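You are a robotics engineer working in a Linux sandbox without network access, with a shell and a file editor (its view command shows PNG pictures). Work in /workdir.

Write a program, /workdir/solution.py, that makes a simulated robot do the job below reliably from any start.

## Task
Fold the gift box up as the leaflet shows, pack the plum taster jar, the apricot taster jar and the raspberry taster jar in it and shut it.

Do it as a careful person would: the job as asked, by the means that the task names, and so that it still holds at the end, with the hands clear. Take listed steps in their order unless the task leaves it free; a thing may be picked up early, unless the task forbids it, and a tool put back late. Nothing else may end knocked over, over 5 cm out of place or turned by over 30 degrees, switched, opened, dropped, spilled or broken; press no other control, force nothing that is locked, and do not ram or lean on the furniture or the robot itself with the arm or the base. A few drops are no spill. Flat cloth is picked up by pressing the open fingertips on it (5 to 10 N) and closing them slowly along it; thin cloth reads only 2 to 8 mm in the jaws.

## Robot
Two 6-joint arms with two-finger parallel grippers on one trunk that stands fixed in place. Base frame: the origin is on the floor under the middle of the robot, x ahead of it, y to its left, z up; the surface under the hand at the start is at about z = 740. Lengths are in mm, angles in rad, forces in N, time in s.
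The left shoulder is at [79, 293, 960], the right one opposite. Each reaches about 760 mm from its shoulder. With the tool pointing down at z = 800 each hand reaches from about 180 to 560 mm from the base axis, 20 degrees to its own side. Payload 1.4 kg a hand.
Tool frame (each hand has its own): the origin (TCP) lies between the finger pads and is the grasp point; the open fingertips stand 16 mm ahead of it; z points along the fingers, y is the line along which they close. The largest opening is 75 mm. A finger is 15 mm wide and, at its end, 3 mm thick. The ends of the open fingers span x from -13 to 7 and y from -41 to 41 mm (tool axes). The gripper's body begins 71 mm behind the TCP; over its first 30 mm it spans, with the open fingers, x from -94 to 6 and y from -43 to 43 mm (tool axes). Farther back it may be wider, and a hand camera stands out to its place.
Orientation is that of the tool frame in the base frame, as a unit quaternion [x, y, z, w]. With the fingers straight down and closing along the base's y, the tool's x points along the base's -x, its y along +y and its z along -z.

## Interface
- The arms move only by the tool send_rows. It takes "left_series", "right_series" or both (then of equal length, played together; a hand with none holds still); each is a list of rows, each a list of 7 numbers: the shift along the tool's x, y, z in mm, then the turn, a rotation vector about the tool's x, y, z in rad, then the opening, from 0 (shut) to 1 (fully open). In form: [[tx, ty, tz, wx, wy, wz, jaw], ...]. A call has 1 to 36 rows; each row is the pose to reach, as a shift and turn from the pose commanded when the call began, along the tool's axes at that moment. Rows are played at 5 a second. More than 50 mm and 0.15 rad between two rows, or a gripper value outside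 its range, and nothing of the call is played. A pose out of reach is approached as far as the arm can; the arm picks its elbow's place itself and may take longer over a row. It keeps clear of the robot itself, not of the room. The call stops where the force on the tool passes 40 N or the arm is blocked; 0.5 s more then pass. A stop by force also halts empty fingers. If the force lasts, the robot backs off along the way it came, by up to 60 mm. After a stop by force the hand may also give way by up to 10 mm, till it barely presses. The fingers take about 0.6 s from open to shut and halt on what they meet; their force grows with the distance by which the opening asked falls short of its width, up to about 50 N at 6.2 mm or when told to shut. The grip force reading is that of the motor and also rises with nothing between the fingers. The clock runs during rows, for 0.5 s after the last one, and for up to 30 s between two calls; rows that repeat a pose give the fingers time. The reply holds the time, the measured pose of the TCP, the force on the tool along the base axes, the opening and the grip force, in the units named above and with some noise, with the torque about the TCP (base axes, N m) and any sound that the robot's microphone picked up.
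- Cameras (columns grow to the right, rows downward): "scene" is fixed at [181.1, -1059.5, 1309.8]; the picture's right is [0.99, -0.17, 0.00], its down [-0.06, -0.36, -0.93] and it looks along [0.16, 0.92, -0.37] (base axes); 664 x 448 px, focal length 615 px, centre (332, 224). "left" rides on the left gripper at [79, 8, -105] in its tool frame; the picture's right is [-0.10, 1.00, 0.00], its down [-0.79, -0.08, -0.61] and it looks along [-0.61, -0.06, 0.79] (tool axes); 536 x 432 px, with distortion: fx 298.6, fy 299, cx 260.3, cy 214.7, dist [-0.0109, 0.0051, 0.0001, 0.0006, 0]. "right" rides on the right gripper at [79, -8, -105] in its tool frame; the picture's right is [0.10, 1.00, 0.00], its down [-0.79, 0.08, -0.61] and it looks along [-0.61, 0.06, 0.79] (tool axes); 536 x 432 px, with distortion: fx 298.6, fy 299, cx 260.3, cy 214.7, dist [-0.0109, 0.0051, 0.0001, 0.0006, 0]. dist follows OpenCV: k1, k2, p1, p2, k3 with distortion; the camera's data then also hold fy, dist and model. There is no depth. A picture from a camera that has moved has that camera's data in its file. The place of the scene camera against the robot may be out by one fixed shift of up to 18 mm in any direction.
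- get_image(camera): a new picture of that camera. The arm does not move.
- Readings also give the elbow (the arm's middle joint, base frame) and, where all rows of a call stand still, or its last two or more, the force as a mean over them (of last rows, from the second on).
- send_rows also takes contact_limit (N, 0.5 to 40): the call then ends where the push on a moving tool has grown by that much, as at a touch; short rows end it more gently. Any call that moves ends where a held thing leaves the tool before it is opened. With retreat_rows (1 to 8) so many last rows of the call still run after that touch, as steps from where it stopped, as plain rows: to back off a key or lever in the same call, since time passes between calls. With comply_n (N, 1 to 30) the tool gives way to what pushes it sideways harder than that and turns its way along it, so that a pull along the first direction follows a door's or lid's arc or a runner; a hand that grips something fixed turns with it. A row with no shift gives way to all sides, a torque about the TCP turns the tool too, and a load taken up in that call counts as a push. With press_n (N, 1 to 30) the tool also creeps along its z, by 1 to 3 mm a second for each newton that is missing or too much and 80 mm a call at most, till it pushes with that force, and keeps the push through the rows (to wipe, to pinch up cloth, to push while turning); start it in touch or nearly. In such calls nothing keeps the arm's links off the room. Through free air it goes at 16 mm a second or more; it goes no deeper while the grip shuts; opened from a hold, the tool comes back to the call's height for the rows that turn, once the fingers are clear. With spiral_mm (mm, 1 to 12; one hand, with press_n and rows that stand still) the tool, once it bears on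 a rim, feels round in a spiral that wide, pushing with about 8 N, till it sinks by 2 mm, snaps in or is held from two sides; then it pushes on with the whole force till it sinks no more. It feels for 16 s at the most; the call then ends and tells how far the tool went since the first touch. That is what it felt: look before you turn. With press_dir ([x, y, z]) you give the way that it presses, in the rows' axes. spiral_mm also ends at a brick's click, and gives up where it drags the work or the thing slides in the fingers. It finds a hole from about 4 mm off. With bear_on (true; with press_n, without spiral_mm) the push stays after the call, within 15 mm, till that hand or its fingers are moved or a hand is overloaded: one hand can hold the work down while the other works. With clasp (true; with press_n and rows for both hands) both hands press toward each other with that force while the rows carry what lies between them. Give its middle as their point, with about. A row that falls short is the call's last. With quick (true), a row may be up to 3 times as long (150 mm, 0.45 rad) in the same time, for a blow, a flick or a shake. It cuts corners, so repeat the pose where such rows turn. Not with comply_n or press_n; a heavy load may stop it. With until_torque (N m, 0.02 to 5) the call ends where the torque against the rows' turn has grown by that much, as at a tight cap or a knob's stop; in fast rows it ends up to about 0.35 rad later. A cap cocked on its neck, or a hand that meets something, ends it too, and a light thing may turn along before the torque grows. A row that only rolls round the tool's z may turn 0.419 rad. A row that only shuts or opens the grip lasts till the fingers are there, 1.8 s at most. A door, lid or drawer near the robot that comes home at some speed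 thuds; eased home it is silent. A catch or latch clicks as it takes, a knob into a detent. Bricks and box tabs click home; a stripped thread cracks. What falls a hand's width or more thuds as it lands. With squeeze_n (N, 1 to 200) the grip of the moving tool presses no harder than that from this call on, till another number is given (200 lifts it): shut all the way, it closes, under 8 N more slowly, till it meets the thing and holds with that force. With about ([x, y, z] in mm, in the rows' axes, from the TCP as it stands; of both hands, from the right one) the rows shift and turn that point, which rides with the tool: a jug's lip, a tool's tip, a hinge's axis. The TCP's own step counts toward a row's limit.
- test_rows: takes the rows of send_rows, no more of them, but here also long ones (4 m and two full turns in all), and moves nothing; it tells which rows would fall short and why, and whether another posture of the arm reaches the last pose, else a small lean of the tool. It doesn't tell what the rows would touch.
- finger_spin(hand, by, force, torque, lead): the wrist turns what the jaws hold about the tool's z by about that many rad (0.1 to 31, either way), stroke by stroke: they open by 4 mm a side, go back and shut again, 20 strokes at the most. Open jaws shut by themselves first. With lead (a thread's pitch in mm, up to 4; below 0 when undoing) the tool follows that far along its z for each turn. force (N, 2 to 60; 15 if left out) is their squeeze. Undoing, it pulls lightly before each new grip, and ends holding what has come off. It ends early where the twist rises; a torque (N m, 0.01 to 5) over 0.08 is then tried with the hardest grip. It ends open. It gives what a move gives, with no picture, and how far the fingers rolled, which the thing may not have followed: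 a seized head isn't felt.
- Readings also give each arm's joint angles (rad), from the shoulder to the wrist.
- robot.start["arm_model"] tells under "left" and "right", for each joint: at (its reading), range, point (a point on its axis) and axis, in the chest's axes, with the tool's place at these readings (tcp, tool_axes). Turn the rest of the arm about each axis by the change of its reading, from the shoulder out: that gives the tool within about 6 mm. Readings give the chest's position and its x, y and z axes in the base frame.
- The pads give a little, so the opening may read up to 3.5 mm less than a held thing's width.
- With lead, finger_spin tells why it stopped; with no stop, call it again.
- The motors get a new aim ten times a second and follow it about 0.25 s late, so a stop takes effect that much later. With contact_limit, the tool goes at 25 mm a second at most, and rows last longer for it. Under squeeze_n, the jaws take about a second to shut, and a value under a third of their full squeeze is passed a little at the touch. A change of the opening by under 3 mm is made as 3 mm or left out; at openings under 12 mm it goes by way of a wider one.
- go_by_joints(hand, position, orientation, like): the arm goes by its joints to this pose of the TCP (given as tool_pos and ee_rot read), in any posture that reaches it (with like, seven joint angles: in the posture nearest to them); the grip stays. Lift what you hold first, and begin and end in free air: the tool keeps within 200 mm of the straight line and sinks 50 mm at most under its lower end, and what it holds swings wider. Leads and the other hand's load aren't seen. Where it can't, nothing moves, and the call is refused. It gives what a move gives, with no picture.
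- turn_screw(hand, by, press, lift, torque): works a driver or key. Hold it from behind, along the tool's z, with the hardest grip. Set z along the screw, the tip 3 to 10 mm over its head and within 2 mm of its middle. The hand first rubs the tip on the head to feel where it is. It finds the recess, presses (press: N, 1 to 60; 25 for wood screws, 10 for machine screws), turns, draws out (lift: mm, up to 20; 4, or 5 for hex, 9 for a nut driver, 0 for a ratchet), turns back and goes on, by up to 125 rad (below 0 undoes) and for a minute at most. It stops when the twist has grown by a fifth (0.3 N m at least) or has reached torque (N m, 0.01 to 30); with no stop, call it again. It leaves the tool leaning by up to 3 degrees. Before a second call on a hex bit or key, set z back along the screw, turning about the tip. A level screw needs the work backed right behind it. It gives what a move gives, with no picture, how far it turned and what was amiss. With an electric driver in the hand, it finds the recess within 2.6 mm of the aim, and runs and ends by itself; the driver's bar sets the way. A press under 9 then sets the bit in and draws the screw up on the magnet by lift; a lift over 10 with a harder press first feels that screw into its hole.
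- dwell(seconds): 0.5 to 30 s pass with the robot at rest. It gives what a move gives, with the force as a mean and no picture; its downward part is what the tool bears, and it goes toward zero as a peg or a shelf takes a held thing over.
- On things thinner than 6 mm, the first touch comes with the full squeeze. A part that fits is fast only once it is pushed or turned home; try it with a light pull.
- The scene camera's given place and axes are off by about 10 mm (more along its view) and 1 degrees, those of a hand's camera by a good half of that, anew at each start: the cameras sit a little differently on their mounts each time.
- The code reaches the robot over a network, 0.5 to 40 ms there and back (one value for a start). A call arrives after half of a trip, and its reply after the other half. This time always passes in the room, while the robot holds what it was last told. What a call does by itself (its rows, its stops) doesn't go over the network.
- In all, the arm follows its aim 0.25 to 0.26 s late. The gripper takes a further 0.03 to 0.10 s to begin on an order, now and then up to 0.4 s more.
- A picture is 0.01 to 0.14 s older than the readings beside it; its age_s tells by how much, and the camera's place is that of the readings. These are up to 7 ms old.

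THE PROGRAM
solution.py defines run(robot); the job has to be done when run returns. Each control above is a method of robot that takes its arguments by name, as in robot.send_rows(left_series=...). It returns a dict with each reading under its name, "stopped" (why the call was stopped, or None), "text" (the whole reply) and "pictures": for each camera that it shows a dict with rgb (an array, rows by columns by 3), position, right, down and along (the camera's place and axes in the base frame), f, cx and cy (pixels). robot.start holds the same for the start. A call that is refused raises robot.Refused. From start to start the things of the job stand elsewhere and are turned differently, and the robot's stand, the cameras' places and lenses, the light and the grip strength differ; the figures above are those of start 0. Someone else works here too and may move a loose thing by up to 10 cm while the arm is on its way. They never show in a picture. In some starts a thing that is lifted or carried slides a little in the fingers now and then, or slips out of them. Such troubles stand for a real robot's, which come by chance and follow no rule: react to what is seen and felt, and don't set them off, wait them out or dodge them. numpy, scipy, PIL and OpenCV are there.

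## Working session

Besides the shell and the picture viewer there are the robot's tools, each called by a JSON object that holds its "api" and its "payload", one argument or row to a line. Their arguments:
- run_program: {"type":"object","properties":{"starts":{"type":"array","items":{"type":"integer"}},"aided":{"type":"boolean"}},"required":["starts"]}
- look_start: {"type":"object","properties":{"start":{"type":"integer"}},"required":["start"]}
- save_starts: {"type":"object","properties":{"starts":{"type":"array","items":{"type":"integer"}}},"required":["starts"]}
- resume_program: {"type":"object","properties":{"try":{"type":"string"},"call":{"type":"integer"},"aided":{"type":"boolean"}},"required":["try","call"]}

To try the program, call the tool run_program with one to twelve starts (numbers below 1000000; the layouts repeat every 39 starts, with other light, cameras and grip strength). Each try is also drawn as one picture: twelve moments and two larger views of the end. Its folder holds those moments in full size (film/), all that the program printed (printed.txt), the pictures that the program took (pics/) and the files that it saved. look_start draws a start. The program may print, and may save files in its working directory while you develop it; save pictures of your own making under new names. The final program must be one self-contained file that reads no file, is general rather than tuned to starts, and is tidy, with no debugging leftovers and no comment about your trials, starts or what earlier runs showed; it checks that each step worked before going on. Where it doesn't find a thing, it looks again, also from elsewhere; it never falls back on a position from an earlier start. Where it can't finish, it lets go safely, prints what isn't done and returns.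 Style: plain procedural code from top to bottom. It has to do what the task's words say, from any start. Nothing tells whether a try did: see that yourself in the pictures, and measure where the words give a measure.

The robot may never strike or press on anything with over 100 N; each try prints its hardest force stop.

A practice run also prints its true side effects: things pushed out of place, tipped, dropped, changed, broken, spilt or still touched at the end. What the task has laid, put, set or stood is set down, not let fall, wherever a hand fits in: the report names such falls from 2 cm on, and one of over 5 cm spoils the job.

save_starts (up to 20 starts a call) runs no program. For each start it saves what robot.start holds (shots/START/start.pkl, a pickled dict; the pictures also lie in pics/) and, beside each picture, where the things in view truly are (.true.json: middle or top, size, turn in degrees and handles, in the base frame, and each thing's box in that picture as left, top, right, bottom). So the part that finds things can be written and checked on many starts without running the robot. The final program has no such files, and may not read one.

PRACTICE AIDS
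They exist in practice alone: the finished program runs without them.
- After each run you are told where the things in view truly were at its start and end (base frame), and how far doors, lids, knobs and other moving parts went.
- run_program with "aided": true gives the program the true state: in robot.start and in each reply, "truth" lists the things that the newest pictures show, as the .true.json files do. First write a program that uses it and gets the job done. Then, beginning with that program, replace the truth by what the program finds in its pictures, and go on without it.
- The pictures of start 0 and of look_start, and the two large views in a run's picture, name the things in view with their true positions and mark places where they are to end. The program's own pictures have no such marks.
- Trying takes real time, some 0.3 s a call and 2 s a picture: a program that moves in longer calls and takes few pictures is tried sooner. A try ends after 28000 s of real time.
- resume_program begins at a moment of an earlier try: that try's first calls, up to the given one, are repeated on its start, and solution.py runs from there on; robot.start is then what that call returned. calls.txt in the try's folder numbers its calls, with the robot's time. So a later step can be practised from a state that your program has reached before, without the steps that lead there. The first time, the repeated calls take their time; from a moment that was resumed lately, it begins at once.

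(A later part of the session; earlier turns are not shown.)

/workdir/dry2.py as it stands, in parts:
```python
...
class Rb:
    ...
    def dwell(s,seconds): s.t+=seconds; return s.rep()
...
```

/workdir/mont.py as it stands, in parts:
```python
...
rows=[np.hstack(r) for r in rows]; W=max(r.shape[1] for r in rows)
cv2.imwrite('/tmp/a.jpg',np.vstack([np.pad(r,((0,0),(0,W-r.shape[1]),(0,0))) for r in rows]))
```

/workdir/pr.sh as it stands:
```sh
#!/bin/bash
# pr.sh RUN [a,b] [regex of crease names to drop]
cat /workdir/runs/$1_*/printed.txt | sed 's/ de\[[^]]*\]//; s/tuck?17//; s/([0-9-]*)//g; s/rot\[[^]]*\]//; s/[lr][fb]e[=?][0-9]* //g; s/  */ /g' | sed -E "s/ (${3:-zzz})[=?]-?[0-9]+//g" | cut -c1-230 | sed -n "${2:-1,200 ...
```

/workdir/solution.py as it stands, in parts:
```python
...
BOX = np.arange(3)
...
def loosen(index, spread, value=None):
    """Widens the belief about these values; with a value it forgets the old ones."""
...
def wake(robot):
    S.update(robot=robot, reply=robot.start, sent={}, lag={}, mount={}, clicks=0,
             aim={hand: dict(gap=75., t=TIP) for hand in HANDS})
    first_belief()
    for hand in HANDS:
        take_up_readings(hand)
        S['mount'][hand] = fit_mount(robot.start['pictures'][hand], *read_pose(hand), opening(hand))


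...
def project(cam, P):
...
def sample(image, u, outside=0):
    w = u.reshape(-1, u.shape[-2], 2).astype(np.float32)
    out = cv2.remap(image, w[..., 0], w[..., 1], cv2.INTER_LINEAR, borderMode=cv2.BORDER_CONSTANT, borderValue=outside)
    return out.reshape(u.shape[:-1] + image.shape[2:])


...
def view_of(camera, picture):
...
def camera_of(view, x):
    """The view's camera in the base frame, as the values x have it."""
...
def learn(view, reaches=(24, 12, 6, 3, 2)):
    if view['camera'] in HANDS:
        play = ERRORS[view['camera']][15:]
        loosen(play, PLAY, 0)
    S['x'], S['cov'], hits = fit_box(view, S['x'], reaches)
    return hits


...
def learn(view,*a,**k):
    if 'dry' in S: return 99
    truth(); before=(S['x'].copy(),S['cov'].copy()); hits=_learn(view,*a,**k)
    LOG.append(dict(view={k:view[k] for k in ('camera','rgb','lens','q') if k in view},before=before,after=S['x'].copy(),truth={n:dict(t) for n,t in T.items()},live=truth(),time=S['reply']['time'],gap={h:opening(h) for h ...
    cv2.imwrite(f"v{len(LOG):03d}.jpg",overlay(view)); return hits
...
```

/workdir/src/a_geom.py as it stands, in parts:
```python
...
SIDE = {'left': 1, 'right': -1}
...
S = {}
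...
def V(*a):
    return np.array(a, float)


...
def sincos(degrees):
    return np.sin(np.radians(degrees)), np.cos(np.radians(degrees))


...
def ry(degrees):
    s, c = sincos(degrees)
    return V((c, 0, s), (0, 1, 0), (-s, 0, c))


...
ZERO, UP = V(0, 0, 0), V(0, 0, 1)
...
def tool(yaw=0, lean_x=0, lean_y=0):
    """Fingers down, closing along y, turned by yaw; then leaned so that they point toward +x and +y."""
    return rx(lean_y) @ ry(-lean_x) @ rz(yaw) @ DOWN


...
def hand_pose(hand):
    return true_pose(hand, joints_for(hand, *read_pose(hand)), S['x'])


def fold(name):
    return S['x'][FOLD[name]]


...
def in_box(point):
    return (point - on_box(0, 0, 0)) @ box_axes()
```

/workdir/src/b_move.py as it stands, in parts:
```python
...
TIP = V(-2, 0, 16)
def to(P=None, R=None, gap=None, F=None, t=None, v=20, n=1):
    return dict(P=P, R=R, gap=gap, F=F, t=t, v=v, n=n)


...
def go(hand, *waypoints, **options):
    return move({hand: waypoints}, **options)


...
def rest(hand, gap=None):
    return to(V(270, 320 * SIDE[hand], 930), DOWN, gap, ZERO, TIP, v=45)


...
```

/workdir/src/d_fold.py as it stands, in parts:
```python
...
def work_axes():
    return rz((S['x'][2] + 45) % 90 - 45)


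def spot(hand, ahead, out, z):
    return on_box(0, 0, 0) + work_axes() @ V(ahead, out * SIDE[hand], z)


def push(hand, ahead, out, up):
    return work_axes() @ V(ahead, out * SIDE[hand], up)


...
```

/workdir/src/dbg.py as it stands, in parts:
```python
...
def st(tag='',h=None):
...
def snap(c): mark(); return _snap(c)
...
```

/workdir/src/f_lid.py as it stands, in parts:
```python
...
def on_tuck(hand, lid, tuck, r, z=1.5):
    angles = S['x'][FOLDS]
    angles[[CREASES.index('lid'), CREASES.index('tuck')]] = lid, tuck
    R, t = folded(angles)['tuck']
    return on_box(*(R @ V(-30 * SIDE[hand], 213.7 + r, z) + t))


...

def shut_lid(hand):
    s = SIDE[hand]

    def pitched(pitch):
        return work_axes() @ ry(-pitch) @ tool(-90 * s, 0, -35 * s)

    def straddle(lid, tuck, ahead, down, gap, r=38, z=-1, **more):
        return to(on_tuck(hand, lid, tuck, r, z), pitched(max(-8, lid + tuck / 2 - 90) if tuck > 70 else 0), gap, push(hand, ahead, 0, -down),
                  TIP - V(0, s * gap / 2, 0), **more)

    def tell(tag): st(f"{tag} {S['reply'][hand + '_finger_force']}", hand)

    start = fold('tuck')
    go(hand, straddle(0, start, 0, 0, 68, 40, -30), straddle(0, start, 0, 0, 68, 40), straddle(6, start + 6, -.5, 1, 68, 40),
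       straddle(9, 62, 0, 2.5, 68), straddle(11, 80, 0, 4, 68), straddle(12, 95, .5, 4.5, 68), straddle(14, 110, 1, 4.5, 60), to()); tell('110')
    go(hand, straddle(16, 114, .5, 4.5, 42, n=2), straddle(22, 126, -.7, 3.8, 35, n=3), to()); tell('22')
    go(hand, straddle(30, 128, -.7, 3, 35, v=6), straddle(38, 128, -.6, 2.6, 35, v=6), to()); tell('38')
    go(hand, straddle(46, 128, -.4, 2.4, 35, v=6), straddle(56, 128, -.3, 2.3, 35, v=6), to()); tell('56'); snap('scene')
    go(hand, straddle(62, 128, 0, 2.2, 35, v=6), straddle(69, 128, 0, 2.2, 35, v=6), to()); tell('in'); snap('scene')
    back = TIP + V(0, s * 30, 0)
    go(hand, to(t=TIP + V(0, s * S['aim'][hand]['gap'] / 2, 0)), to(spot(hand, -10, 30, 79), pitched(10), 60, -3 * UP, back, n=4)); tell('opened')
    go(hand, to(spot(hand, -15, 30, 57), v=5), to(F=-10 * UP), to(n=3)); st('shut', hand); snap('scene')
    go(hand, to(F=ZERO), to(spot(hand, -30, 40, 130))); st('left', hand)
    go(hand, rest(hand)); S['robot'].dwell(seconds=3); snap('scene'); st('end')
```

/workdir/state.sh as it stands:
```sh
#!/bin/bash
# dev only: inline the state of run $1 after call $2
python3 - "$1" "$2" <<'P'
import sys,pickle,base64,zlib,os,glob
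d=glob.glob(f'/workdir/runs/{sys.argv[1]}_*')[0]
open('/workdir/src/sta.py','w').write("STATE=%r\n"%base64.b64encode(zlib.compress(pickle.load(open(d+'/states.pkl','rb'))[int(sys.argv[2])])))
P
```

```bash
cd /workdir; python3 - <<'E'
s=open('src/f_lid.py').read()
i=s.index('def shut_lid')
s=s[:i]+'''def shut_lid(hand):
    """The front finger bends the tuck over, the jaws close on the fold of lid and tuck and lead it into the box."""
    s = SIDE[hand]

    def pitched(pitch):
        return work_axes() @ ry(-pitch) @ tool(-90 * s, 0, -35 * s)

    def bend(lid, tuck, ahead, down, gap=68, r=38, z=-1, **pace):
        return to(on_tuck(hand, lid, tuck, r, z), pitched(np.clip(lid + tuck / 2 - 90, -6 * (gap < 60) - 2, 0)), gap,
                  push(hand, ahead, 0, -down), TIP - V(0, s * gap / 2, 0), **pace)

    def lead(angle, moment):
        sin, cos = sincos(angle)
        down = min(4.5, moment / radius / sin)
        return to(spot(hand, 54 - radius * sin, 30, 56.5 + radius * cos), pitched(max(-8, angle - 37)),
                  F=push(hand, (down * sin - moment / radius) / cos, 0, -down), t=TIP, v=5)

    def reached():
        p, R = hand_pose(hand)
        y, z = in_box(p + R @ TIP)[1:] - V(54, 56.5)
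        return np.hypot(y, z), np.degrees(np.arctan2(-y, z))

    def tell(tag): st(f"{tag} {S['reply'][hand + '_finger_force']}", hand)

    start = fold('tuck')
    go(hand, bend(0, start, 0, 0, r=42, z=-30), bend(0, start, 0, 0, r=42), bend(6, start + 6, -.5, 1, r=42), bend(9, 62, 0, 2.5, r=41),
       bend(10, 80, 0, 4), bend(10, 95, .5, 4.5), bend(10, 112, 1.5, 4), to()); tell('110')
    go(hand, bend(10, 116, 1.5, 4, 52, n=2), bend(10, 124, 1, 4, 41, n=3), to()); tell('v')
    (radius, angle), moment = reached(), 200
    for _ in range(14):
        goal = min(angle + 12, 84)
        go(hand, lead(goal, moment), to())
        now, angle = reached(); tell(f'{goal:.0f} {angle:.0f} r{now:.0f} m{moment:.0f}')
        if now * sincos(angle)[1] < 14:
            break
        moment = np.clip(moment + 8 * (goal - angle - 2), 60, 420)
    snap('scene')
    back = TIP + V(0, s * 30, 0)
    go(hand, to(t=TIP + V(0, s * S['aim'][hand]['gap'] / 2, 0)), to(spot(hand, -10, 30, 79), pitched(10), 60, -3 * UP, back, n=4)); tell('opened')
    go(hand, to(spot(hand, -15, 30, 57), v=5), to(F=-10 * UP), to(n=3)); st('shut', hand); snap('scene')
    go(hand, to(F=ZERO), to(spot(hand, -30, 40, 130))); st('left', hand)
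    go(hand, rest(hand)); S['robot'].dwell(seconds=3); snap('scene'); st('end')
'''
open('src/f_lid.py','w').write(s)
E
./state.sh 053 216; ./mk2 d_fold e_side f_lid dbg sta x11; python3 dry2.py 10 | tail -5
```

```text
time 25
```

{"api": "resume_program", "payload": {
  "try": "053_start10",
  "call": 216,
  "aided": true
}}

```text
start 10: the program ran to its end; ended at 514 s after 18 calls; force stops 0; side effects: none; picture: runs/057_start10/film.png
truly, at the start (base frame, mm): gift box middle [369.0, -13.0, 741.0], turned -93.0 degrees; plum taster jar middle [291.0, 211.0, 758.0], turned 40.0 degrees; gift box inside top [373.0, -13.0, 743.0], turned -93.0 degrees; apricot taster jar middle [475.0, 266.0, 758.0], turned 54.0 degrees; raspberry taster jar middle [398.0, -356.0, 758.0], turned 122.0 degrees; gift box right wall top middle [360.0, -169.0, 741.0], turned to 0.0 degrees (shut 90.0, open 0.0); gift box right inner wall middle [358.0, -199.0, 741.0], turned to 0.0 degrees (shut 90.0, open 0.0); gift box left inner wall middle [381.0, 174.0, 741.0], turned to 0.0 degrees (shut 90.0, open 0.0); gift box right outer wall middle [362.0, -138.0, 741.0], turned to -0.0 degrees (shut 90.0, open 0.0); gift box left wall top middle [379.0, 144.0, 741.0], turned to 0.0 degrees (shut 90.0, open 0.0); gift box left outer wall middle [377.0, 113.0, 741.0], turned to -0.0 degrees (shut 90.0, open 0.0); gift box right front ear middle [282.0, -126.0, 741.0], turned to -0.0 degrees (shut 90.0, open 0.0); gift box left front ear middle [297.0, 111.0, 741.0], turned to -0.0 degrees (shut 90.0, open 0.0); gift box right back ear middle [442.0, -136.0, 741.0], turned to 0.0 degrees (shut 90.0, open 0.0); gift box left back ear middle [457.0, 101.0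, 741.0], turned to 0.0 degrees (shut 90.0, open 0.0); gift box right lid wing middle [525.0, -129.0, 741.0], turned to 0.0 degrees (shut 90.0, open 0.0)
truly, at the end (base frame, mm): gift box middle [431.0, -24.0, 741.0], turned -92.0 degrees; plum taster jar middle [449.0, -22.0, 761.0], turned 4.0 degrees; apricot taster jar middle [414.0, 14.0, 761.0], turned 37.0 degrees; raspberry taster jar middle [410.0, -62.0, 761.0], turned 111.0 degrees; gift box right wall top middle [428.0, -119.0, 796.0], turned to 93.8 degrees (shut 90.0, open 0.0); gift box right outer wall middle [428.0, -123.0, 769.0], turned to 89.5 degrees (shut 90.0, open 0.0); gift box right lid wing middle [428.0, -111.0, 774.0], turned to 88.9 degrees (shut 90.0, open 0.0); gift box left wall top middle [433.0, 71.0, 796.0], turned to 94.1 degrees (shut 90.0, open 0.0); gift box left outer wall middle [433.0, 74.0, 769.0], turned to 89.5 degrees (shut 90.0, open 0.0); gift box left inner wall middle [433.0, 67.0, 769.0], turned to 85.2 degrees (shut 90.0, open 0.0); gift box left lid wing middle [433.0, 63.0, 774.0], turned to 90.0 degrees (shut 90.0, open 0.0); gift box front wall middle [376.0, -23.0, 769.0], turned to 89.1 degrees (shut 90.0, open 0.0); gift box tuck flap middle [379.0, -23.0, 768.0], turned to 88.4 degrees (shut 90.0, open 0.0); gift box lid middle [431.0, -24.0, 794.0], turned to 91.1 degrees (shut 90.0, open 0.0); gift box back wall middle [484.0, -26.0, 769.0], turned to 91.4 degrees (shut 90.0, open 0.0)
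truly, parts that move: gift box right wall top turns from 90 (shut) to 0 (open) degrees: 0 at the start, 0 to 93.9 on the way, 93.8 at the end; gift box right inner wall turns from 90 (shut) to 0 (open) degrees: 0 at the start, 0 to 85.5 on the way, 85.5 at the end; gift box left inner wall turns from 90 (shut) to 0 (open) degrees: 0 at the start, 0 to 85.2 on the way, 85.2 at the end; gift box right outer wall turns from 90 (shut) to 0 (open) degrees: -0 at the start, -0 to 89.5 on the way, 89.5 at the end; gift box left wall top turns from 90 (shut) to 0 (open) degrees: 0 at the start, 0 to 94.2 on the way, 94.1 at the end; gift box left outer wall turns from 90 (shut) to 0 (open) degrees: -0 at the start, -0 to 89.5 on the way, 89.5 at the end; gift box right front ear turns from 90 (shut) to 0 (open) degrees: -0 at the start, -0 to -0 on the way, -0 at the end; gift box left front ear turns from 90 (shut) to 0 (open) degrees: -0 at the start, -0 to 89.5 on the way, 89.5 at the end
```

```bash
cd /workdir; ./pr.sh 057 1,60 'front|back|[lr][oti]'
```

```text
#217 110 0.7 tip[ 34.1 1.5 143.8] err[ 4.1 -2. 1.8] op68.3 box[429. -26. -90.] t0 lid=14 tuck=107 lw=90 rw=89
#218 v 1.5 tip[ 31.9 8.9 133. ] err[ 1.9 1. -2.4] op41.1 box[429. -26. -90.] t0 lid=6 tuck=126 lw=90 rw=89
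#219 ! tip[ 31.2 25.7 128.8] err[0. 0. 0.] op41.1 box[429. -26. -90.] t0 lid=9 tuck=127 lw=90 rw=89 STOP stopped in row 1 (right hand): the held thing left the tool;
#219 31 21 r78 m200 1.8 tip[ 31.2 25.7 128.8] err[0. 0. 0.] op41.1 box[429. -26. -90.] t0 lid=9 tuck=127 lw=90 rw=89 STOP stopped in row 1 (right hand): the held thing left the tool;
#220 33 31 r77 m258 2.5 tip[ 30.5 14. 122.7] err[0.5 2.8 1.4] op41.5 box[429. -26. -90.] t0 lid=15 tuck=127 lw=90 rw=89
#221 43 41 r77 m260 2.9 tip[ 30.4 3.8 114.9] err[0.4 2.9 1.7] op41.5 box[429. -26. -90.] t0 lid=25 tuck=127 lw=90 rw=89
#222 53 51 r77 m264 3.6 tip[ 30.5 -5.9 105.1] err[0.5 1.9 1.5] op41.5 box[429. -26. -90.] t0 lid=35 tuck=127 lw=90 rw=89
#223 63 62 r77 m262 3.1 tip[ 30.6 -14.6 92.4] err[0.6 0.6 0.6] op41.5 box[429. -26. -90.] t0 lid=46 tuck=127 lw=90 rw=89
#224 74 78 r79 m250 3.6 tip[ 31.1 -23.3 73. ] err[ 1.1 -2.5 -4.4] op41.5 box[429. -26. -90.] t0 lid=64 tuck=125 lw=90 rw=89
#225 ! tip[ 28.4 -18.9 72.6] err[0. 0. 0.] op41.1 box[435. -23. -90.] t0 lid=66 tuck=124 lw=90 rw=89 STOP stopped in row 4 (right hand): the held thing left the tool;
#225 84 78 r75 m205 1.1 tip[ 28.4 -18.9 72.6] err[0. 0. 0.] op41.1 box[435. -23. -90.] t0 lid=66 tuck=124 lw=90 rw=89 STOP stopped in row 4 (right hand): the held thing left the tool;
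#226 84 81 r77 m241 1.8 tip[ 27.2 -22.5 68.1] err[-2.8 0.8 3.5] op41.1 box[435. -23. -90.] t0 lid=68 tuck=122 lw=90 rw=89
#228 opened 1.0 tip[28.8 -3.9 77.7] err[-1.2 6.1 -1.3] op60.2 box[431. -24. -91.] t0 lid=72 tuck=102 lw=90 rw=89
#229 shut tip[ 27.3 -13.7 54.6] err[-2.7 1.3 -2.4] op60.4 box[431. -24. -92.] t0 lid=91 tuck=88 lw=90 rw=89
#231 left tip[ 42.2 -30.4 124.6] err[ 2.2 -0.4 -5.4] op59.8 box[431. -24. -92.] t0 lid=91 tuck=88 lw=90 rw=89
#234 end box[431. -24. -92.] t0 lid?91 tuck?88 lw=90 rw=89
 
```

```bash
cd /workdir
cat dev/prep.py; python3 - <<'E'
import json,numpy as np,pickle
names=set()
for s in range(39):
    T={}
    for c in ['scene','left','right']:
        for t in json.load(open(f'shots/{s}/pics/000_{c}.true.json'))['things']: T[t['name']]=t; T[t['name']].setdefault('cams',''); 
    seen={c:[t['name'] for t in json.load(open(f'shots/{s}/pics/000_{c}.true.json'))['things']] for c in ['scene','left','right']}
    names|=set(T)
    b=T['gift box']
    o=f"{s:2d} box {b['centre'][0]:.0f},{b['centre'][1]:.0f},{b['yaw']:.0f} "
    for n in T:
        if not n.startswith('gift box'): o+=f"| {n[:4]} {T[n]['centre'][0]:.0f},{T[n]['centre'][1]:.0f} {''.join(c[0] for c in seen if n in seen[c])} "
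    print(o)
print([n for n in names if not n.startswith('gift box')])
E
```

```text
def V(*a): return np.array(a,float)
def shoulder(h): return V(60,300*SIDE[h])
def azim(h,P): d=np.array(P[:2])-shoulder(h); return np.degrees(np.arctan2(d[1],d[0]))
def away(h,P): return np.linalg.norm(np.array(P[:2])-shoulder(h))
def rest(h,j=None): return wp(V(270,320*SIDE[h],920),ori(0),j,Z3,(0,0,15),v=45)
def jars():
    return {n:V(*t['centre'][:2]) for n,t in S['T'].items() if 'jar' in n and 'goal' not in n}
def pick(h,xy,yaw,pitch):
    R=ori(yaw,pitch); P=V(*xy,762); t=(0,0,0)
    mv(h,wp(P+[0,0,75],R,1,Z3,t,v=45),wp(P+[0,0,15],v=20),wp(P,v=8))
    r=mv(h,wp(j=0,n=2),wp(n=3),squeeze_n=30); print('picked',r[h+'_opening'],at(h))
    return r[h+'_opening']>35
def park(h,xy,to):
    pitch=np.clip((away(h,xy)-450)/4,0,40)
    pick(h,xy,azim(h,xy) if pitch else 0,pitch)
    P=at(h); R=ori(azim(h,to) if pitch else 0,pitch)
    mv(h,wp(P+[0,0,50],F=(0,0,1)),wp(V(*to,P[2]+50),R,v=40),wp(V(*to,P[2]+8)),wp(V(*to,P[2]),v=4),wp(F=(0,0,-2)))
    mv(h,wp(j=1,n=4,F=Z3),wp(V(*to,P[2]+70)),squeeze_n=200)
def park_all():
    J=jars()
    for n in sorted(J,key=lambda n:-abs(J[n][1])):
        xy=J[n]; h='left' if xy[1]>-40 else 'right'
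        if abs(xy[1])>335 and away(h,xy)<450: continue
        spots=[V(x,y*SIDE[h]) for x in (340,440) for y in (400,500)]
        to=next(s for s in spots if all(np.linalg.norm(s-J[m])>95 for m in J if m!=n))
        park(h,xy,to); J[n]=to
    move(left=rest('left'),right=rest('right'))
def rot2(a): return rz(a)[:2,:2]
HUB=V(0,50)
def between(a,b,u):
    yaw=a[2]+u*((b[2]-a[2]+180)%360-180); hub=(1-u)*(a[:2]+rot2(a[2])@HUB)+u*(b[:2]+rot2(b[2])@HUB)
    return np.r_[hub-rot2(yaw)@HUB,yaw]
def place(pose,p): return pose[:2]+rot2(pose[2])@p
SPOTS=[V(x,y) for x in (-120,-70,0,70,120) for y in (-80,-30,30,80,170)]+[V(x,0) for x in (-190,-150,150,190)]+[V(x,y) for x in (-55,0,55) for y in (130,235)]
def drag_tool(h,P):
    pitch=np.clip((away(h,P)-420)/4,0,35)
    return rx(-12*SIDE[h])@ori(azim(h,P)/2,pitch)
def drag_score(a,b,pl,pr):
    s=1e9
    for u in (0,.25,.5,.75,1):
        q=between(a,b,u); L,Rr=place(q,pl),place(q,pr)
        s=min(s,550-away('left',L),550-away('right',Rr),min(L[0],Rr[0])-280,(L[1]-Rr[1]-130)/2,np.linalg.norm(L-Rr)-170,L[1]+60,60-Rr[1])
    return s
def drag(a,b,pl,pr,N=5):
    pts={'left':pl,'right':pr}; w={}
    for h,p in pts.items():
        P=V(*place(a,p),743); w[h]=[wp(P+[0,0,70],drag_tool(h,P),0,Z3,(0,0,15),v=45)]
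    move(**w)
    for h,p in pts.items():
        P=V(*place(a,p),743); w[h]=[wp(P+[0,0,10],v=20),wp(P,v=5),wp(F=(0,0,-N))]
    move(**w)
    n=int(max(np.linalg.norm(place(a,p)-place(b,p)) for p in pts.values())/10)+2
    for h,p in pts.items():
        path=[V(*place(between(a,b,u),p),743) for u in np.linspace(0,1,n+1)]; w[h]=[]
        for P0,P in zip(path,path[1:]):
            d=P-P0; w[h].append(wp(P,drag_tool(h,P),F=V(0,0,-N)+.33*N*d/max(np.linalg.norm(d),3),v=99))
        w[h]+=[wp(n=2),wp(F=Z3,n=2),wp(P+[0,0,70],v=25)]
    move(**w)
def pose():
    b=S['T']['gift box']; return V(*b['centre'][:2],b['yaw'])
def bring(goal,spots=SPOTS):
    for k in range(6):
        a=pose(); print('pose',a)
        if np.linalg.norm(a[:2]-goal[:2])<10 and abs((a[2]-goal[2]+180)%360-180)<4: break
        for f in (1,.7,.5,.35,.2):
            b=between(a,goal,f)
            s,i,j=max((drag_score(a,b,p,q),i,j) for i,p in enumerate(spots) for j,q in enumerate(spots))
            if s>0: break
        print('drag',f,round(s),spots[i],spots[j],b); drag(a,b,spots[i],spots[j])
        if 'dry' in S: S['T']['gift box'].update(centre=[*b[:2],741],yaw=b[2])
def begin(robot):
    cinit(robot)
    for h in HANDS: w=rest(h); cjoints(h,w['P'],w['R'])
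    pic('scene')
 0 box 316,-24,-96 | plum 383,301 slr | apri 292,261 slr | rasp 445,-259 slr 
 1 box 333,-15,19 | plum 287,446 slr | apri 366,535 slr | rasp 297,-209 slr 
 2 box 417,-24,-61 | plum 490,249 slr | apri 570,197 slr | rasp 475,-300 slr 
 3 box 295,102,-107 | plum 407,353 slr | apri 526,339 slr | rasp 252,-133 slr 
 4 box 390,-98,-77 | plum 454,348 slr | apri 548,247 slr | rasp 674,-299 slr 
 5 box 291,11,-26 | plum 253,357 slr | apri 428,345 slr | rasp 393,-235 slr 
 6 box 481,-28,-117 | plum 627,166 slr | apri 533,279 slr | rasp 410,-346 slr 
 7 box 335,66,-89 | plum 453,370 slr | apri 570,417 slr | rasp 465,-207 slr 
 8 box 519,-67,15 | plum 348,143 slr | apri 376,395 slr | rasp 509,-373 slr 
 9 box 428,-73,-88 | plum 388,314 slr | apri 622,114 slr | rasp 583,-256 slr 
10 box 369,-13,-93 | plum 291,211 slr | apri 475,266 slr | rasp 398,-356 slr 
11 box 385,103,63 | plum 352,360 slr | apri 446,369 slr | rasp 352,-202 slr 
12 box 565,-59,115 | plum 461,290 slr | apri 370,122 slr | rasp 526,-329 slr 
13 box 435,-146,109 | plum 462,177 slr | apri 533,252 slr | rasp 390,-498 slr 
14 box 453,107,33 | plum 437,495 slr | apri 659,343 slr | rasp 436,-190 slr 
15 box 335,-58,-102 | plum 459,230 slr | apri 273,214 slr | rasp 384,-344 slr 
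16 box 371,77,-63 | plum 261,333 slr | apri 544,278 slr | rasp 526,-225 slr 
17 box 345,-7,-55 | plum 534,294 slr | apri 459,232 slr | rasp 475,-264 slr 
18 box 456,-60,-25 | plum 458,190 slr | apri 532,312 slr | rasp 411,-425 slr 
19 box 471,159,-104 | plum 439,356 slr | apri 630,378 slr | rasp 529,-187 slr 
20 box 502,-102,105 | plum 320,6 slr | apri 312,215 slr | rasp 486,-422 slr 
21 box 384,-79,-86 | plum 507,150 slr | apri 637,168 slr | rasp 512,-241 slr 
22 box 264,17,-121 | plum 379,276 slr | apri 502,172 slr | rasp 386,-404 slr 
23 box 467,42,-126 | plum 623,267 slr | apri 436,318 slr | rasp 493,-247 slr 
24 box 448,78,-129 | plum 592,340 slr | apri 401,281 slr | rasp 366,-273 slr 
25 box 298,156,150 | plum 318,306 slr | apri 486,361 slr | rasp 453,-220 slr 
26 box 473,-19,174 | plum 540,127 slr | apri 583,247 slr | rasp 465,-379 slr 
27 box 315,80,-85 | plum 324,496 slr | apri 528,341 slr | rasp 429,-124 slr 
28 box 514,71,91 | plum 327,460 slr | apri 355,375 slr | rasp 458,-277 slr 
29 box 366,-143,-14 | plum 290,290 slr | apri 431,185 slr | rasp 385,-362 slr 
30 box 419,-2,-24 | plum 354,234 slr | apri 522,267 slr | rasp 396,-315 slr 
31 box 385,101,-124 | plum 373,407 slr | apri 270,380 slr | rasp 385,-181 slr 
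32 box 355,2,-65 | plum 387,252 slr | apri 263,243 slr | rasp 456,-250 slr 
33 box 394,-64,-99 | plum 253,248 slr | apri 494,197 slr | rasp 358,-406 slr 
34 box 370,187,-87 | plum 364,439 slr | apri 486,360 slr | rasp 434,-131 slr 
35 box 475,-43,123 | plum 412,280 slr | apri 545,277 slr | rasp 400,-353 slr 
36 box 497,72,-179 | plum 380,319 slr | apri 539,273 slr | rasp 374,-215 slr 
37 box 342,42,-11 | plum 379,389 slr | apri 299,341 slr | rasp 309,-150 slr 
38 box 487,-99,58 | plum 382,175 slr | apri 366,306 slr | rasp 463,-377 slr 
['raspberry taster jar', 'apricot taster jar', 'plum taster jar']
```

View /workdir/m0.png

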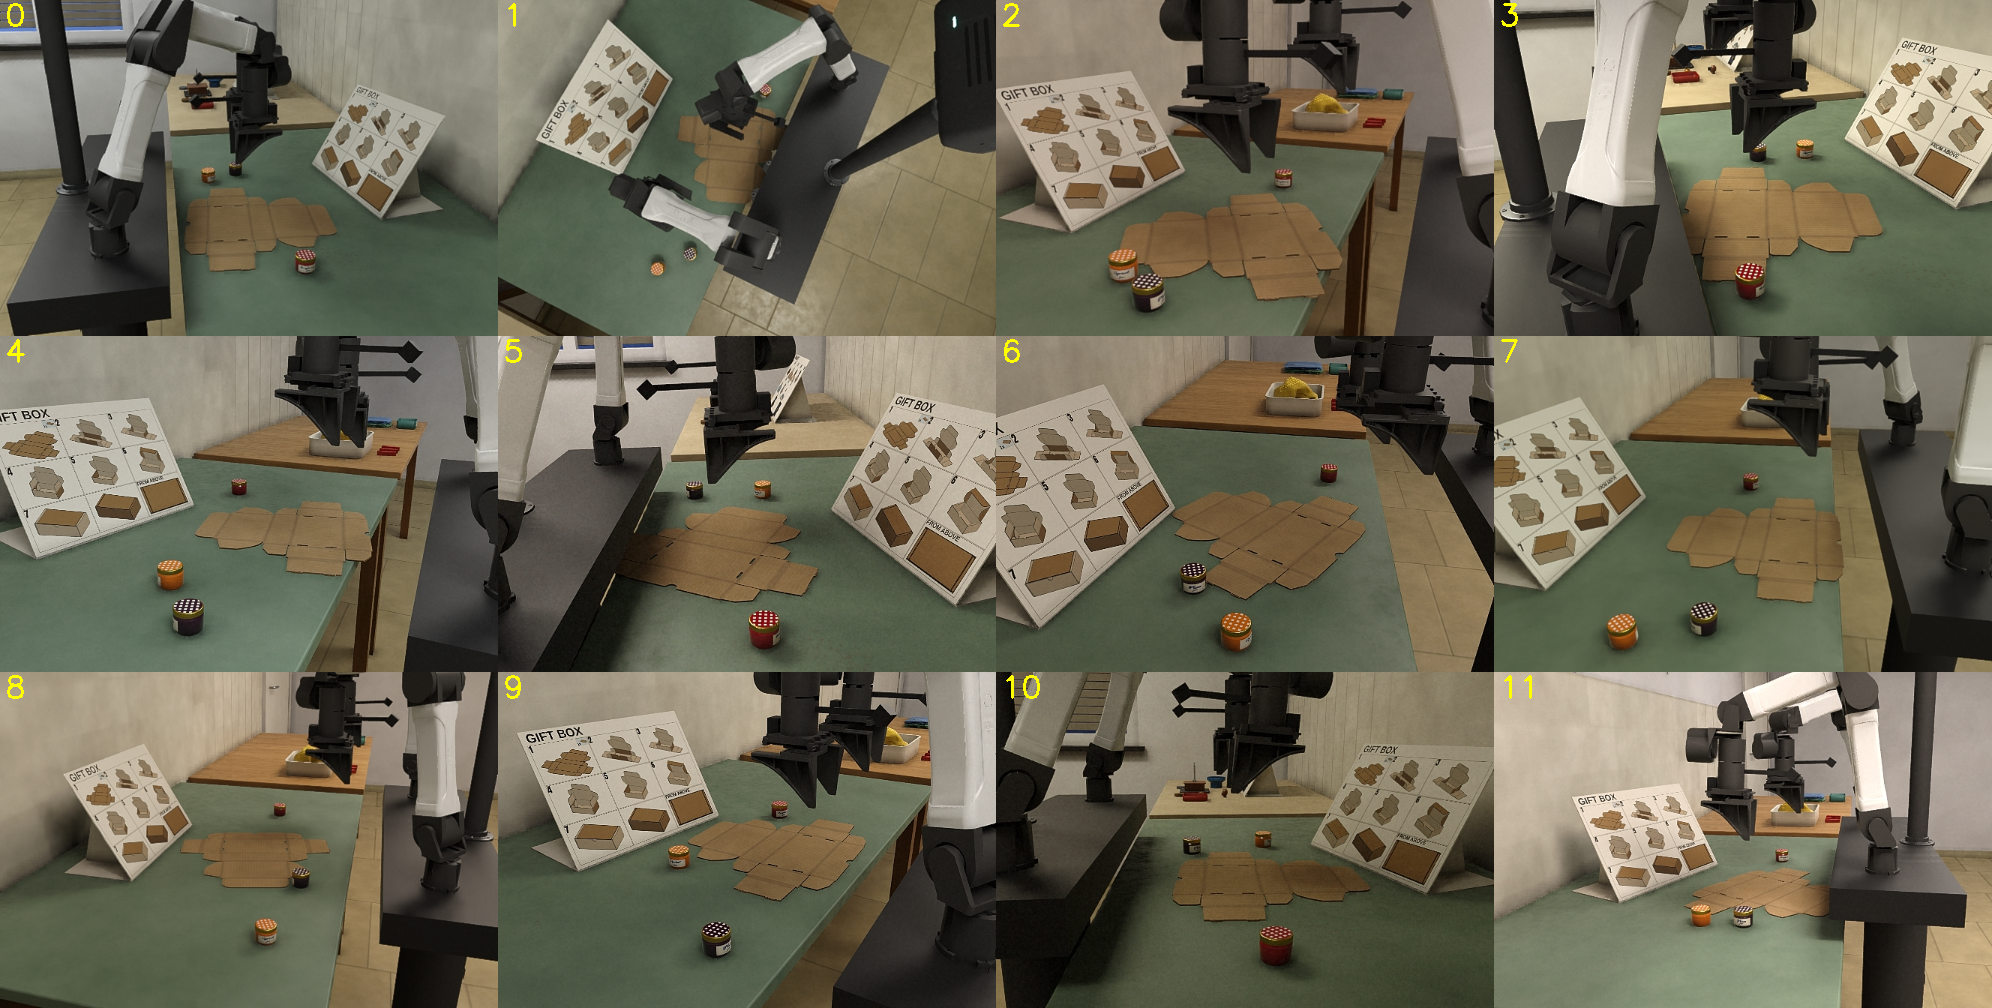

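```bash
cd /workdir; sed -n '/^def job/,$p' runs/041_*/solution.py | cut -c1-200; cut -c1-220 runs/041_*/printed.txt | head -20; cat > dev/off.py <<'E'
"""offline helpers: load src + shots"""
import numpy as np,pickle,json,cv2,sys,time,glob
def load(*files):
    G={}
    for f in files: exec(compile(open(f'/workdir/src/{f}.py').read(),f,'exec'),G)
    return G
def shot(s):
    st=pickle.load(open(f'/workdir/shots/{s}/start.pkl','rb')); T={}
    for c in ['scene','left','right']:
        for t in json.load(open(f'/workdir/shots/{s}/pics/000_{c}.true.json'))['things']: T[t['name']]=t
    return st,T
class Still:
    def __init__(s,st): s.start=st
np.set_printoptions(precision=1,suppress=True,linewidth=200)
E
cat > /tmp/r1.py <<'E'
exec(open('/workdir/dev/off.py').read())
G=load('a_geom','b_move','c_see'); globals().update({k:v for k,v in G.items() if k[:2]!='__'})
ims=[]
for s in range(39):
    st,T=shot(s); wake(Still(st)); b=T['gift box']; loosen(BOX,V(.5,.5,.3),V(*b['centre'][:2],b['yaw']))
    v=view_of('scene',st['pictures']['scene']); n=learn(v,(36,24,12,6,3,2))
    X,Y=np.meshgrid(np.arange(900,100,-5.),np.arange(600,-600,-5.),indexing='ij')
    u=project(camera_of(v,S['x']),np.stack([X,Y,X*0+740],-1)); im=np.clip(sample(v['rgb'],u)[...,::-1]*1.4,0,255).astype(np.uint8)
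    tb=sample(v['table'],u)>.5
    col=tb[:,np.abs(Y[0])<560].mean(1); edge=X[np.nonzero(col>.12)[0].max(),0]
    far=[X[:,0][tb[:,j]].max() if tb[:,j].any() else 0 for j in range(90,150,10)]
    for x in (250,650,750): im[(900-x)//5,::4]=255
    cv2.putText(im,str(s),(2,14),0,.5,(0,255,255)); ims.append(im)
    print(s,n,edge,np.array(far),v['lens']['C'].round())
ims.append(ims[0]*0)
cv2.imwrite('/tmp/a.jpg',np.vstack([np.hstack(ims[i:i+8]) for i in range(0,40,8)]))
E
python3 /tmp/r1.py
```

```text
def job(robot):
    wake4(robot)
    turn_box('left',V(420,0,-90)); lk('left',['front'],[85],4); go('left',rest('left')); lk('left',[],[]); lk('right',[],[])
    for h in HANDS:
        prise(h,0,150,213.2,23,42); lk(h,[h+' top',h+' inner'],[3,5],4); go(h,rest(h))
    for h in HANDS:
        o=OTHER[h]
        hold_box(o); st('hold',o)
        fold_ear(h,'front'); fold_ear(h,'back')
        if h=='left': move({o:leave_box(o),h:[rest(h)]})
    raise_side('right')
#78 turned tip[-27.4  66.4  34.9] err[ 9.7 -9.2  5.9] rot[-2.3 -2.1  0.8] op2.6 box[425. -25. -89.] t4 de[-34.3 -14.5  82. ] front=88 back=81 lid=0(6) tuck?17 lfe=-10(0) lbe=-13(0) rfe=-10(0) rbe?-13(-0) ro=4(0)
#80 look 53 box[426. -25. -90.] t0 de[ 2.4  6.7 -0.2] front=87(84) back=81(84) lid=0(-3) tuck=17 lfe=-10(0) lbe=-13(0) rfe=-10(0) rbe?-13(-0)
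#82 look 86 box[426. -25. -90.] t0 de[-0.8  5.9  0.1] front?87 back?81 tuck?17 lfe=-10(0) lbe?-13(0) rfe=-10(0) rbe=-12(-0)
#83 look 141 box[426. -25. -90.] t0 de[-3.7  0.6  0.2] front?87 back?81 tuck?17 lfe=-10(0) lbe?-13(0) rfe=-10(0) rbe=-12(-0)
#87 shut tip[-158.8  -15.2   -4.1] err[ -8.8 -15.2  -4.1] rot[-3.3  2.9 -0.5] op61.7 box[426. -20. -90.] t0 de[-1.5 -3.7 -0.3] front=87 back=81 tuck=17 lfe=-10(0) lbe=-13(0) rfe=-10(0) rbe?-12(-0)
#88 rolled tip[-153.1  -10.4   -1.7] err[ -3.1 -10.4  -1.7] rot[-2.1  0.2  0.4] op53.9 box[426. -21. -90.] t0 de[-1.5 -2.7 -0.3] front=87 back=81 tuck=17 lfe=-10(0) lbe=-13(0) lt=10(0) li=39(0) rfe=-10(0) rbe?-12(-0)
#91 look 176 box[427. -22. -90.] t0 de[-0.7  2.5 -0.4] front=87 back=81 tuck=17 lfe=-10(0) lbe=-13(0) lt=1(5) li=14(7) rfe=-10(0) rbe?-12(-0)
#96 shut tip[156.4 -15.8  -5.6] err[  6.4 -15.8  -5.6] rot[-3.6 -2.3  1. ] op61.0 box[427. -28. -90.] t0 de[ 0.2  8.  -0.2] front=87 back=81 tuck=17 lfe=-10(0) lbe?-13(0) lt?1(5) li=14(7) rfe=-10(0) rbe=-12(-0)
#97 rolled tip[152.8  -7.4  -1.5] err[ 2.8 -7.4 -1.5] rot[-2.  -0.2 -0.3] op53.4 box[427. -28. -90.] t0 de[ 0.2  8.  -0.2] front=87 back=81 tuck=17 lfe=-10(0) lbe=-13(0) lt?1(5) li?14(7) rfe=-10(0) rbe=-12(-0) rt=7(0) ri
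#100 look 185 box[427. -28. -90.] t0 de[-0.8  2.6  0.1] front=87 back=81 tuck=17 lfe?-10(-0) lbe?-13(0) lt?1(5) li=14(7) rfe=-10(0) rbe=-12(-0) rt=1(6) ri=16(8)
#102 hold tip[ 45.3 -15.1  -0.4] err[ 0.3 -7.1 -0.4] rot[-1.4 -0.1 -0.2] op0.0 box[427. -28. -90.] t0 de[-0.8  2.6  0.1] front=87 back=81 tuck?17 lfe=-10(-0) lbe?-13(0) lt?1(5) li?14(7) rfe=-10(0) rbe=-12(-0) rt=1(6) ri=
#103 ear tip[-78.3 -24.1  25.6] err[ 0.9 -4.2 -0.1] rot[-0.8 -0.3 -0.3] op0.0 box[427. -28. -90.] t0 de[-0.8  2.6  0.1] front=81(86) back=81 tuck?17 lfe=119(-0) lbe=-13(0) lt=1(5) li=14(7) rfe=-10(0) rbe=-12(-0) rt=1(6) 
#105 look 97 box[427. -28. -90.] t0 de[-2.8  6.5 -0.3] front=81(86) back=81 tuck?17 lfe=60 lbe?-13(0) lt=1(5) li=14(8) rfe=-10(0) rbe=-12(-0) rt=1(6) ri?16(8)
#106 ear tip[-77.1  26.2  32.3] err[2.1 3.8 3.5] rot[ 0.9 -0.5 -0.3] op0.0 box[427. -28. -90.] t0 de[-2.8  6.5 -0.3] front=81(86) back=78(81) tuck?17 lfe=60 lbe=116(0) lt=1(5) li=14(8) rfe=-10(0) rbe=-12(-0) rt?1(6) ri?1
#108 look 100 box[427. -28. -90.] t0 de[-3.5 10.7 -0.6] front=81(85) back=78(81) tuck?17 lfe=60 lbe=58(62) lt=1(5) li=14(8) rfe=-10(0) rbe=-12(-0) rt=1(6) ri?16(8)
#110 hold tip[-47.6 -12.5  -0.7] err[-2.6 -4.5 -0.7] rot[-0.5  0.5  0.2] op0.0 box[427. -28. -90.] t0 de[-3.5 10.7 -0.6] front=81(85) back=78(81) tuck?17 lfe=60 lbe=58(62) lt=1(5) li=14(8) rfe=-10(0) rbe?-12(-0) rt?1(6) 
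#111 ear tip[ 76.8 -24.2  25.3] err[-2.4 -3.9 -1. ] rot[-0.6  0.5  0.2] op0.0 box[427. -28. -90.] t0 de[-3.5 10.7 -0.6] front=80(85) back=78(81) tuck?17 lfe=60 lbe=58(62) lt=1(5) li?14(8) rfe=134(0) rbe=-12(-0) rt=1(6) r
#113 look 64 box[427. -28. -90.] t0 de[-5.4  3.9  0.9] front=80(85) back=78(81) tuck?17 lfe=60 lbe=58 lt=1(5) li?14(8) rfe=69(60) rbe=-12(-0) rt=1(4) ri=16(10)
#114 ear tip[75.  27.3 32.8] err[-4.2  4.9  3.9] rot[1.6 0.8 0.4] op0.0 box[430. -25. -88.] t0 de[-8.4  0.9 -1.1] front=80(85) back=86(81) tuck?17 lfe=60 lbe=58 lt=1(5) li?14(8) rfe=68(60) rt=1(4) ri=16(10)
#116 look 70 box[430. -25. -88.] t0 de[-5.3  2.2  1.3] front=80(85) back=86(81) tuck?17(5) lfe=60 lbe=58 lt=1(5) li?14(8) rfe=68(58) rbe?0(62) ri=16(11)
0 305 185.0 [675. 680. 900. 900. 900. 900.] [  181. -1060.  1310.]
1 149 185.0 [645. 645. 645. 645. 645. 645.] [ 154.  266. 1796.]
2 265 275.0 [900. 900. 760. 760. 760. 755.] [ 158.  700. 1115.]
3 272 185.0 [695. 700. 705. 795. 750. 705.] [ 112. -672. 1199.]
4 281 280.0 [810. 795. 780. 770. 760. 745.] [ 153.  840. 1117.]
5 227 140.0 [605. 620. 635. 645. 660. 675.] [ 352. -766. 1177.]
6 294 290.0 [790. 780. 775. 765. 755. 330.] [ 431.  774. 1218.]
7 256 235.0 [755. 750. 745. 740. 735. 735.] [ 306.  868. 1215.]
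8 264 235.0 [755. 760. 760. 760. 760. 760.] [ 198. 1152. 1282.]
9 299 275.0 [760. 760. 750. 745. 740. 730.] [  52.  770. 1158.]
10 312 140.0 [635. 650. 665. 900. 690. 875.] [ 284. -900. 1035.]
11 215 145.0 [900. 900. 900. 595. 580. 555.] [ 143. 1272. 1134.]
12 297 270.0 [750. 755. 760. 770. 775. 780.] [-112. -939. 1348.]
13 219 285.0 [900. 900. 900. 740. 735. 725.] [ 246. 1055. 1201.]
14 216 290.0 [760. 770. 775. 785. 880. 855.] [ 456. -702. 1232.]
15 304 190.0 [750. 635. 635. 865. 900. 630.] [ 221.  668. 1191.]
16 294 185.0 [705. 690. 675. 665. 650. 635.] [ 457.  908. 1246.]
17 277 190.0 [680. 670. 665. 655. 645. 640.] [ 176. -695. 1096.]
18 261 280.0 [885. 900. 900. 810. 795. 785.] [ 153.  722. 1127.]
19 308 340.0 [865. 885. 900. 900. 900. 900.] [ 478. -757. 1132.]
20 287 225.0 [670. 675. 680. 685. 690. 695.] [  53. -856. 1102.]
21 233 225.0 [755. 750. 750. 750. 750. 750.] [ -30. 1119. 1368.]
22 229 205.0 [555. 565. 575. 585. 900. 900.] [  56. -821. 1220.]
23 260 275.0 [785. 795. 800. 805. 810. 815.] [-144.  762. 1094.]
24 282 290.0 [765. 785. 800. 820. 835. 850.] [ 528. -859. 1271.]
25 175 200.0 [600. 605. 605. 615. 620. 650.] [  96.  841. 1044.]
26 295 235.0 [780. 745. 740. 740. 735. 735.] [ 333. -812. 1224.]
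27 304 140.0 [620. 625. 630. 635. 640. 645.] [ 332. -628. 1081.]
28 316 240.0 [725. 730. 730. 735. 740. 740.] [ 359. -808. 1077.]
29 257 135.0 [650. 635. 625. 615. 605. 595.] [ 409.  832. 1201.]
30 267 190.0 [690. 695. 700. 700. 705. 710.] [ 112.  734. 1102.]
31 289 125.0 [720. 730. 735. 900. 900. 900.] [  301. -1088.  1127.]
32 299 185.0 [825. 705. 705. 705. 700. 700.] [ 223.  763. 1138.]
33 306 195.0 [650. 660. 670. 675. 900. 695.] [  17. -894. 1048.]
34 278 215.0 [730. 720. 715. 710. 705. 695.] [ -21. -957. 1139.]
35 293 190.0 [695. 665. 660. 665. 665. 670.] [ 265. -844. 1114.]
36 240 285.0 [900. 835. 820. 795. 780. 765.] [ 403. 1312. 1097.]
37 223 190.0 [675. 675. 675. 680. 680. 680.] [ 349. -728. 1045.]
38 301 230.0 [680. 695. 700. 710. 715. 900.] [ 152. -848. 1052.]
```

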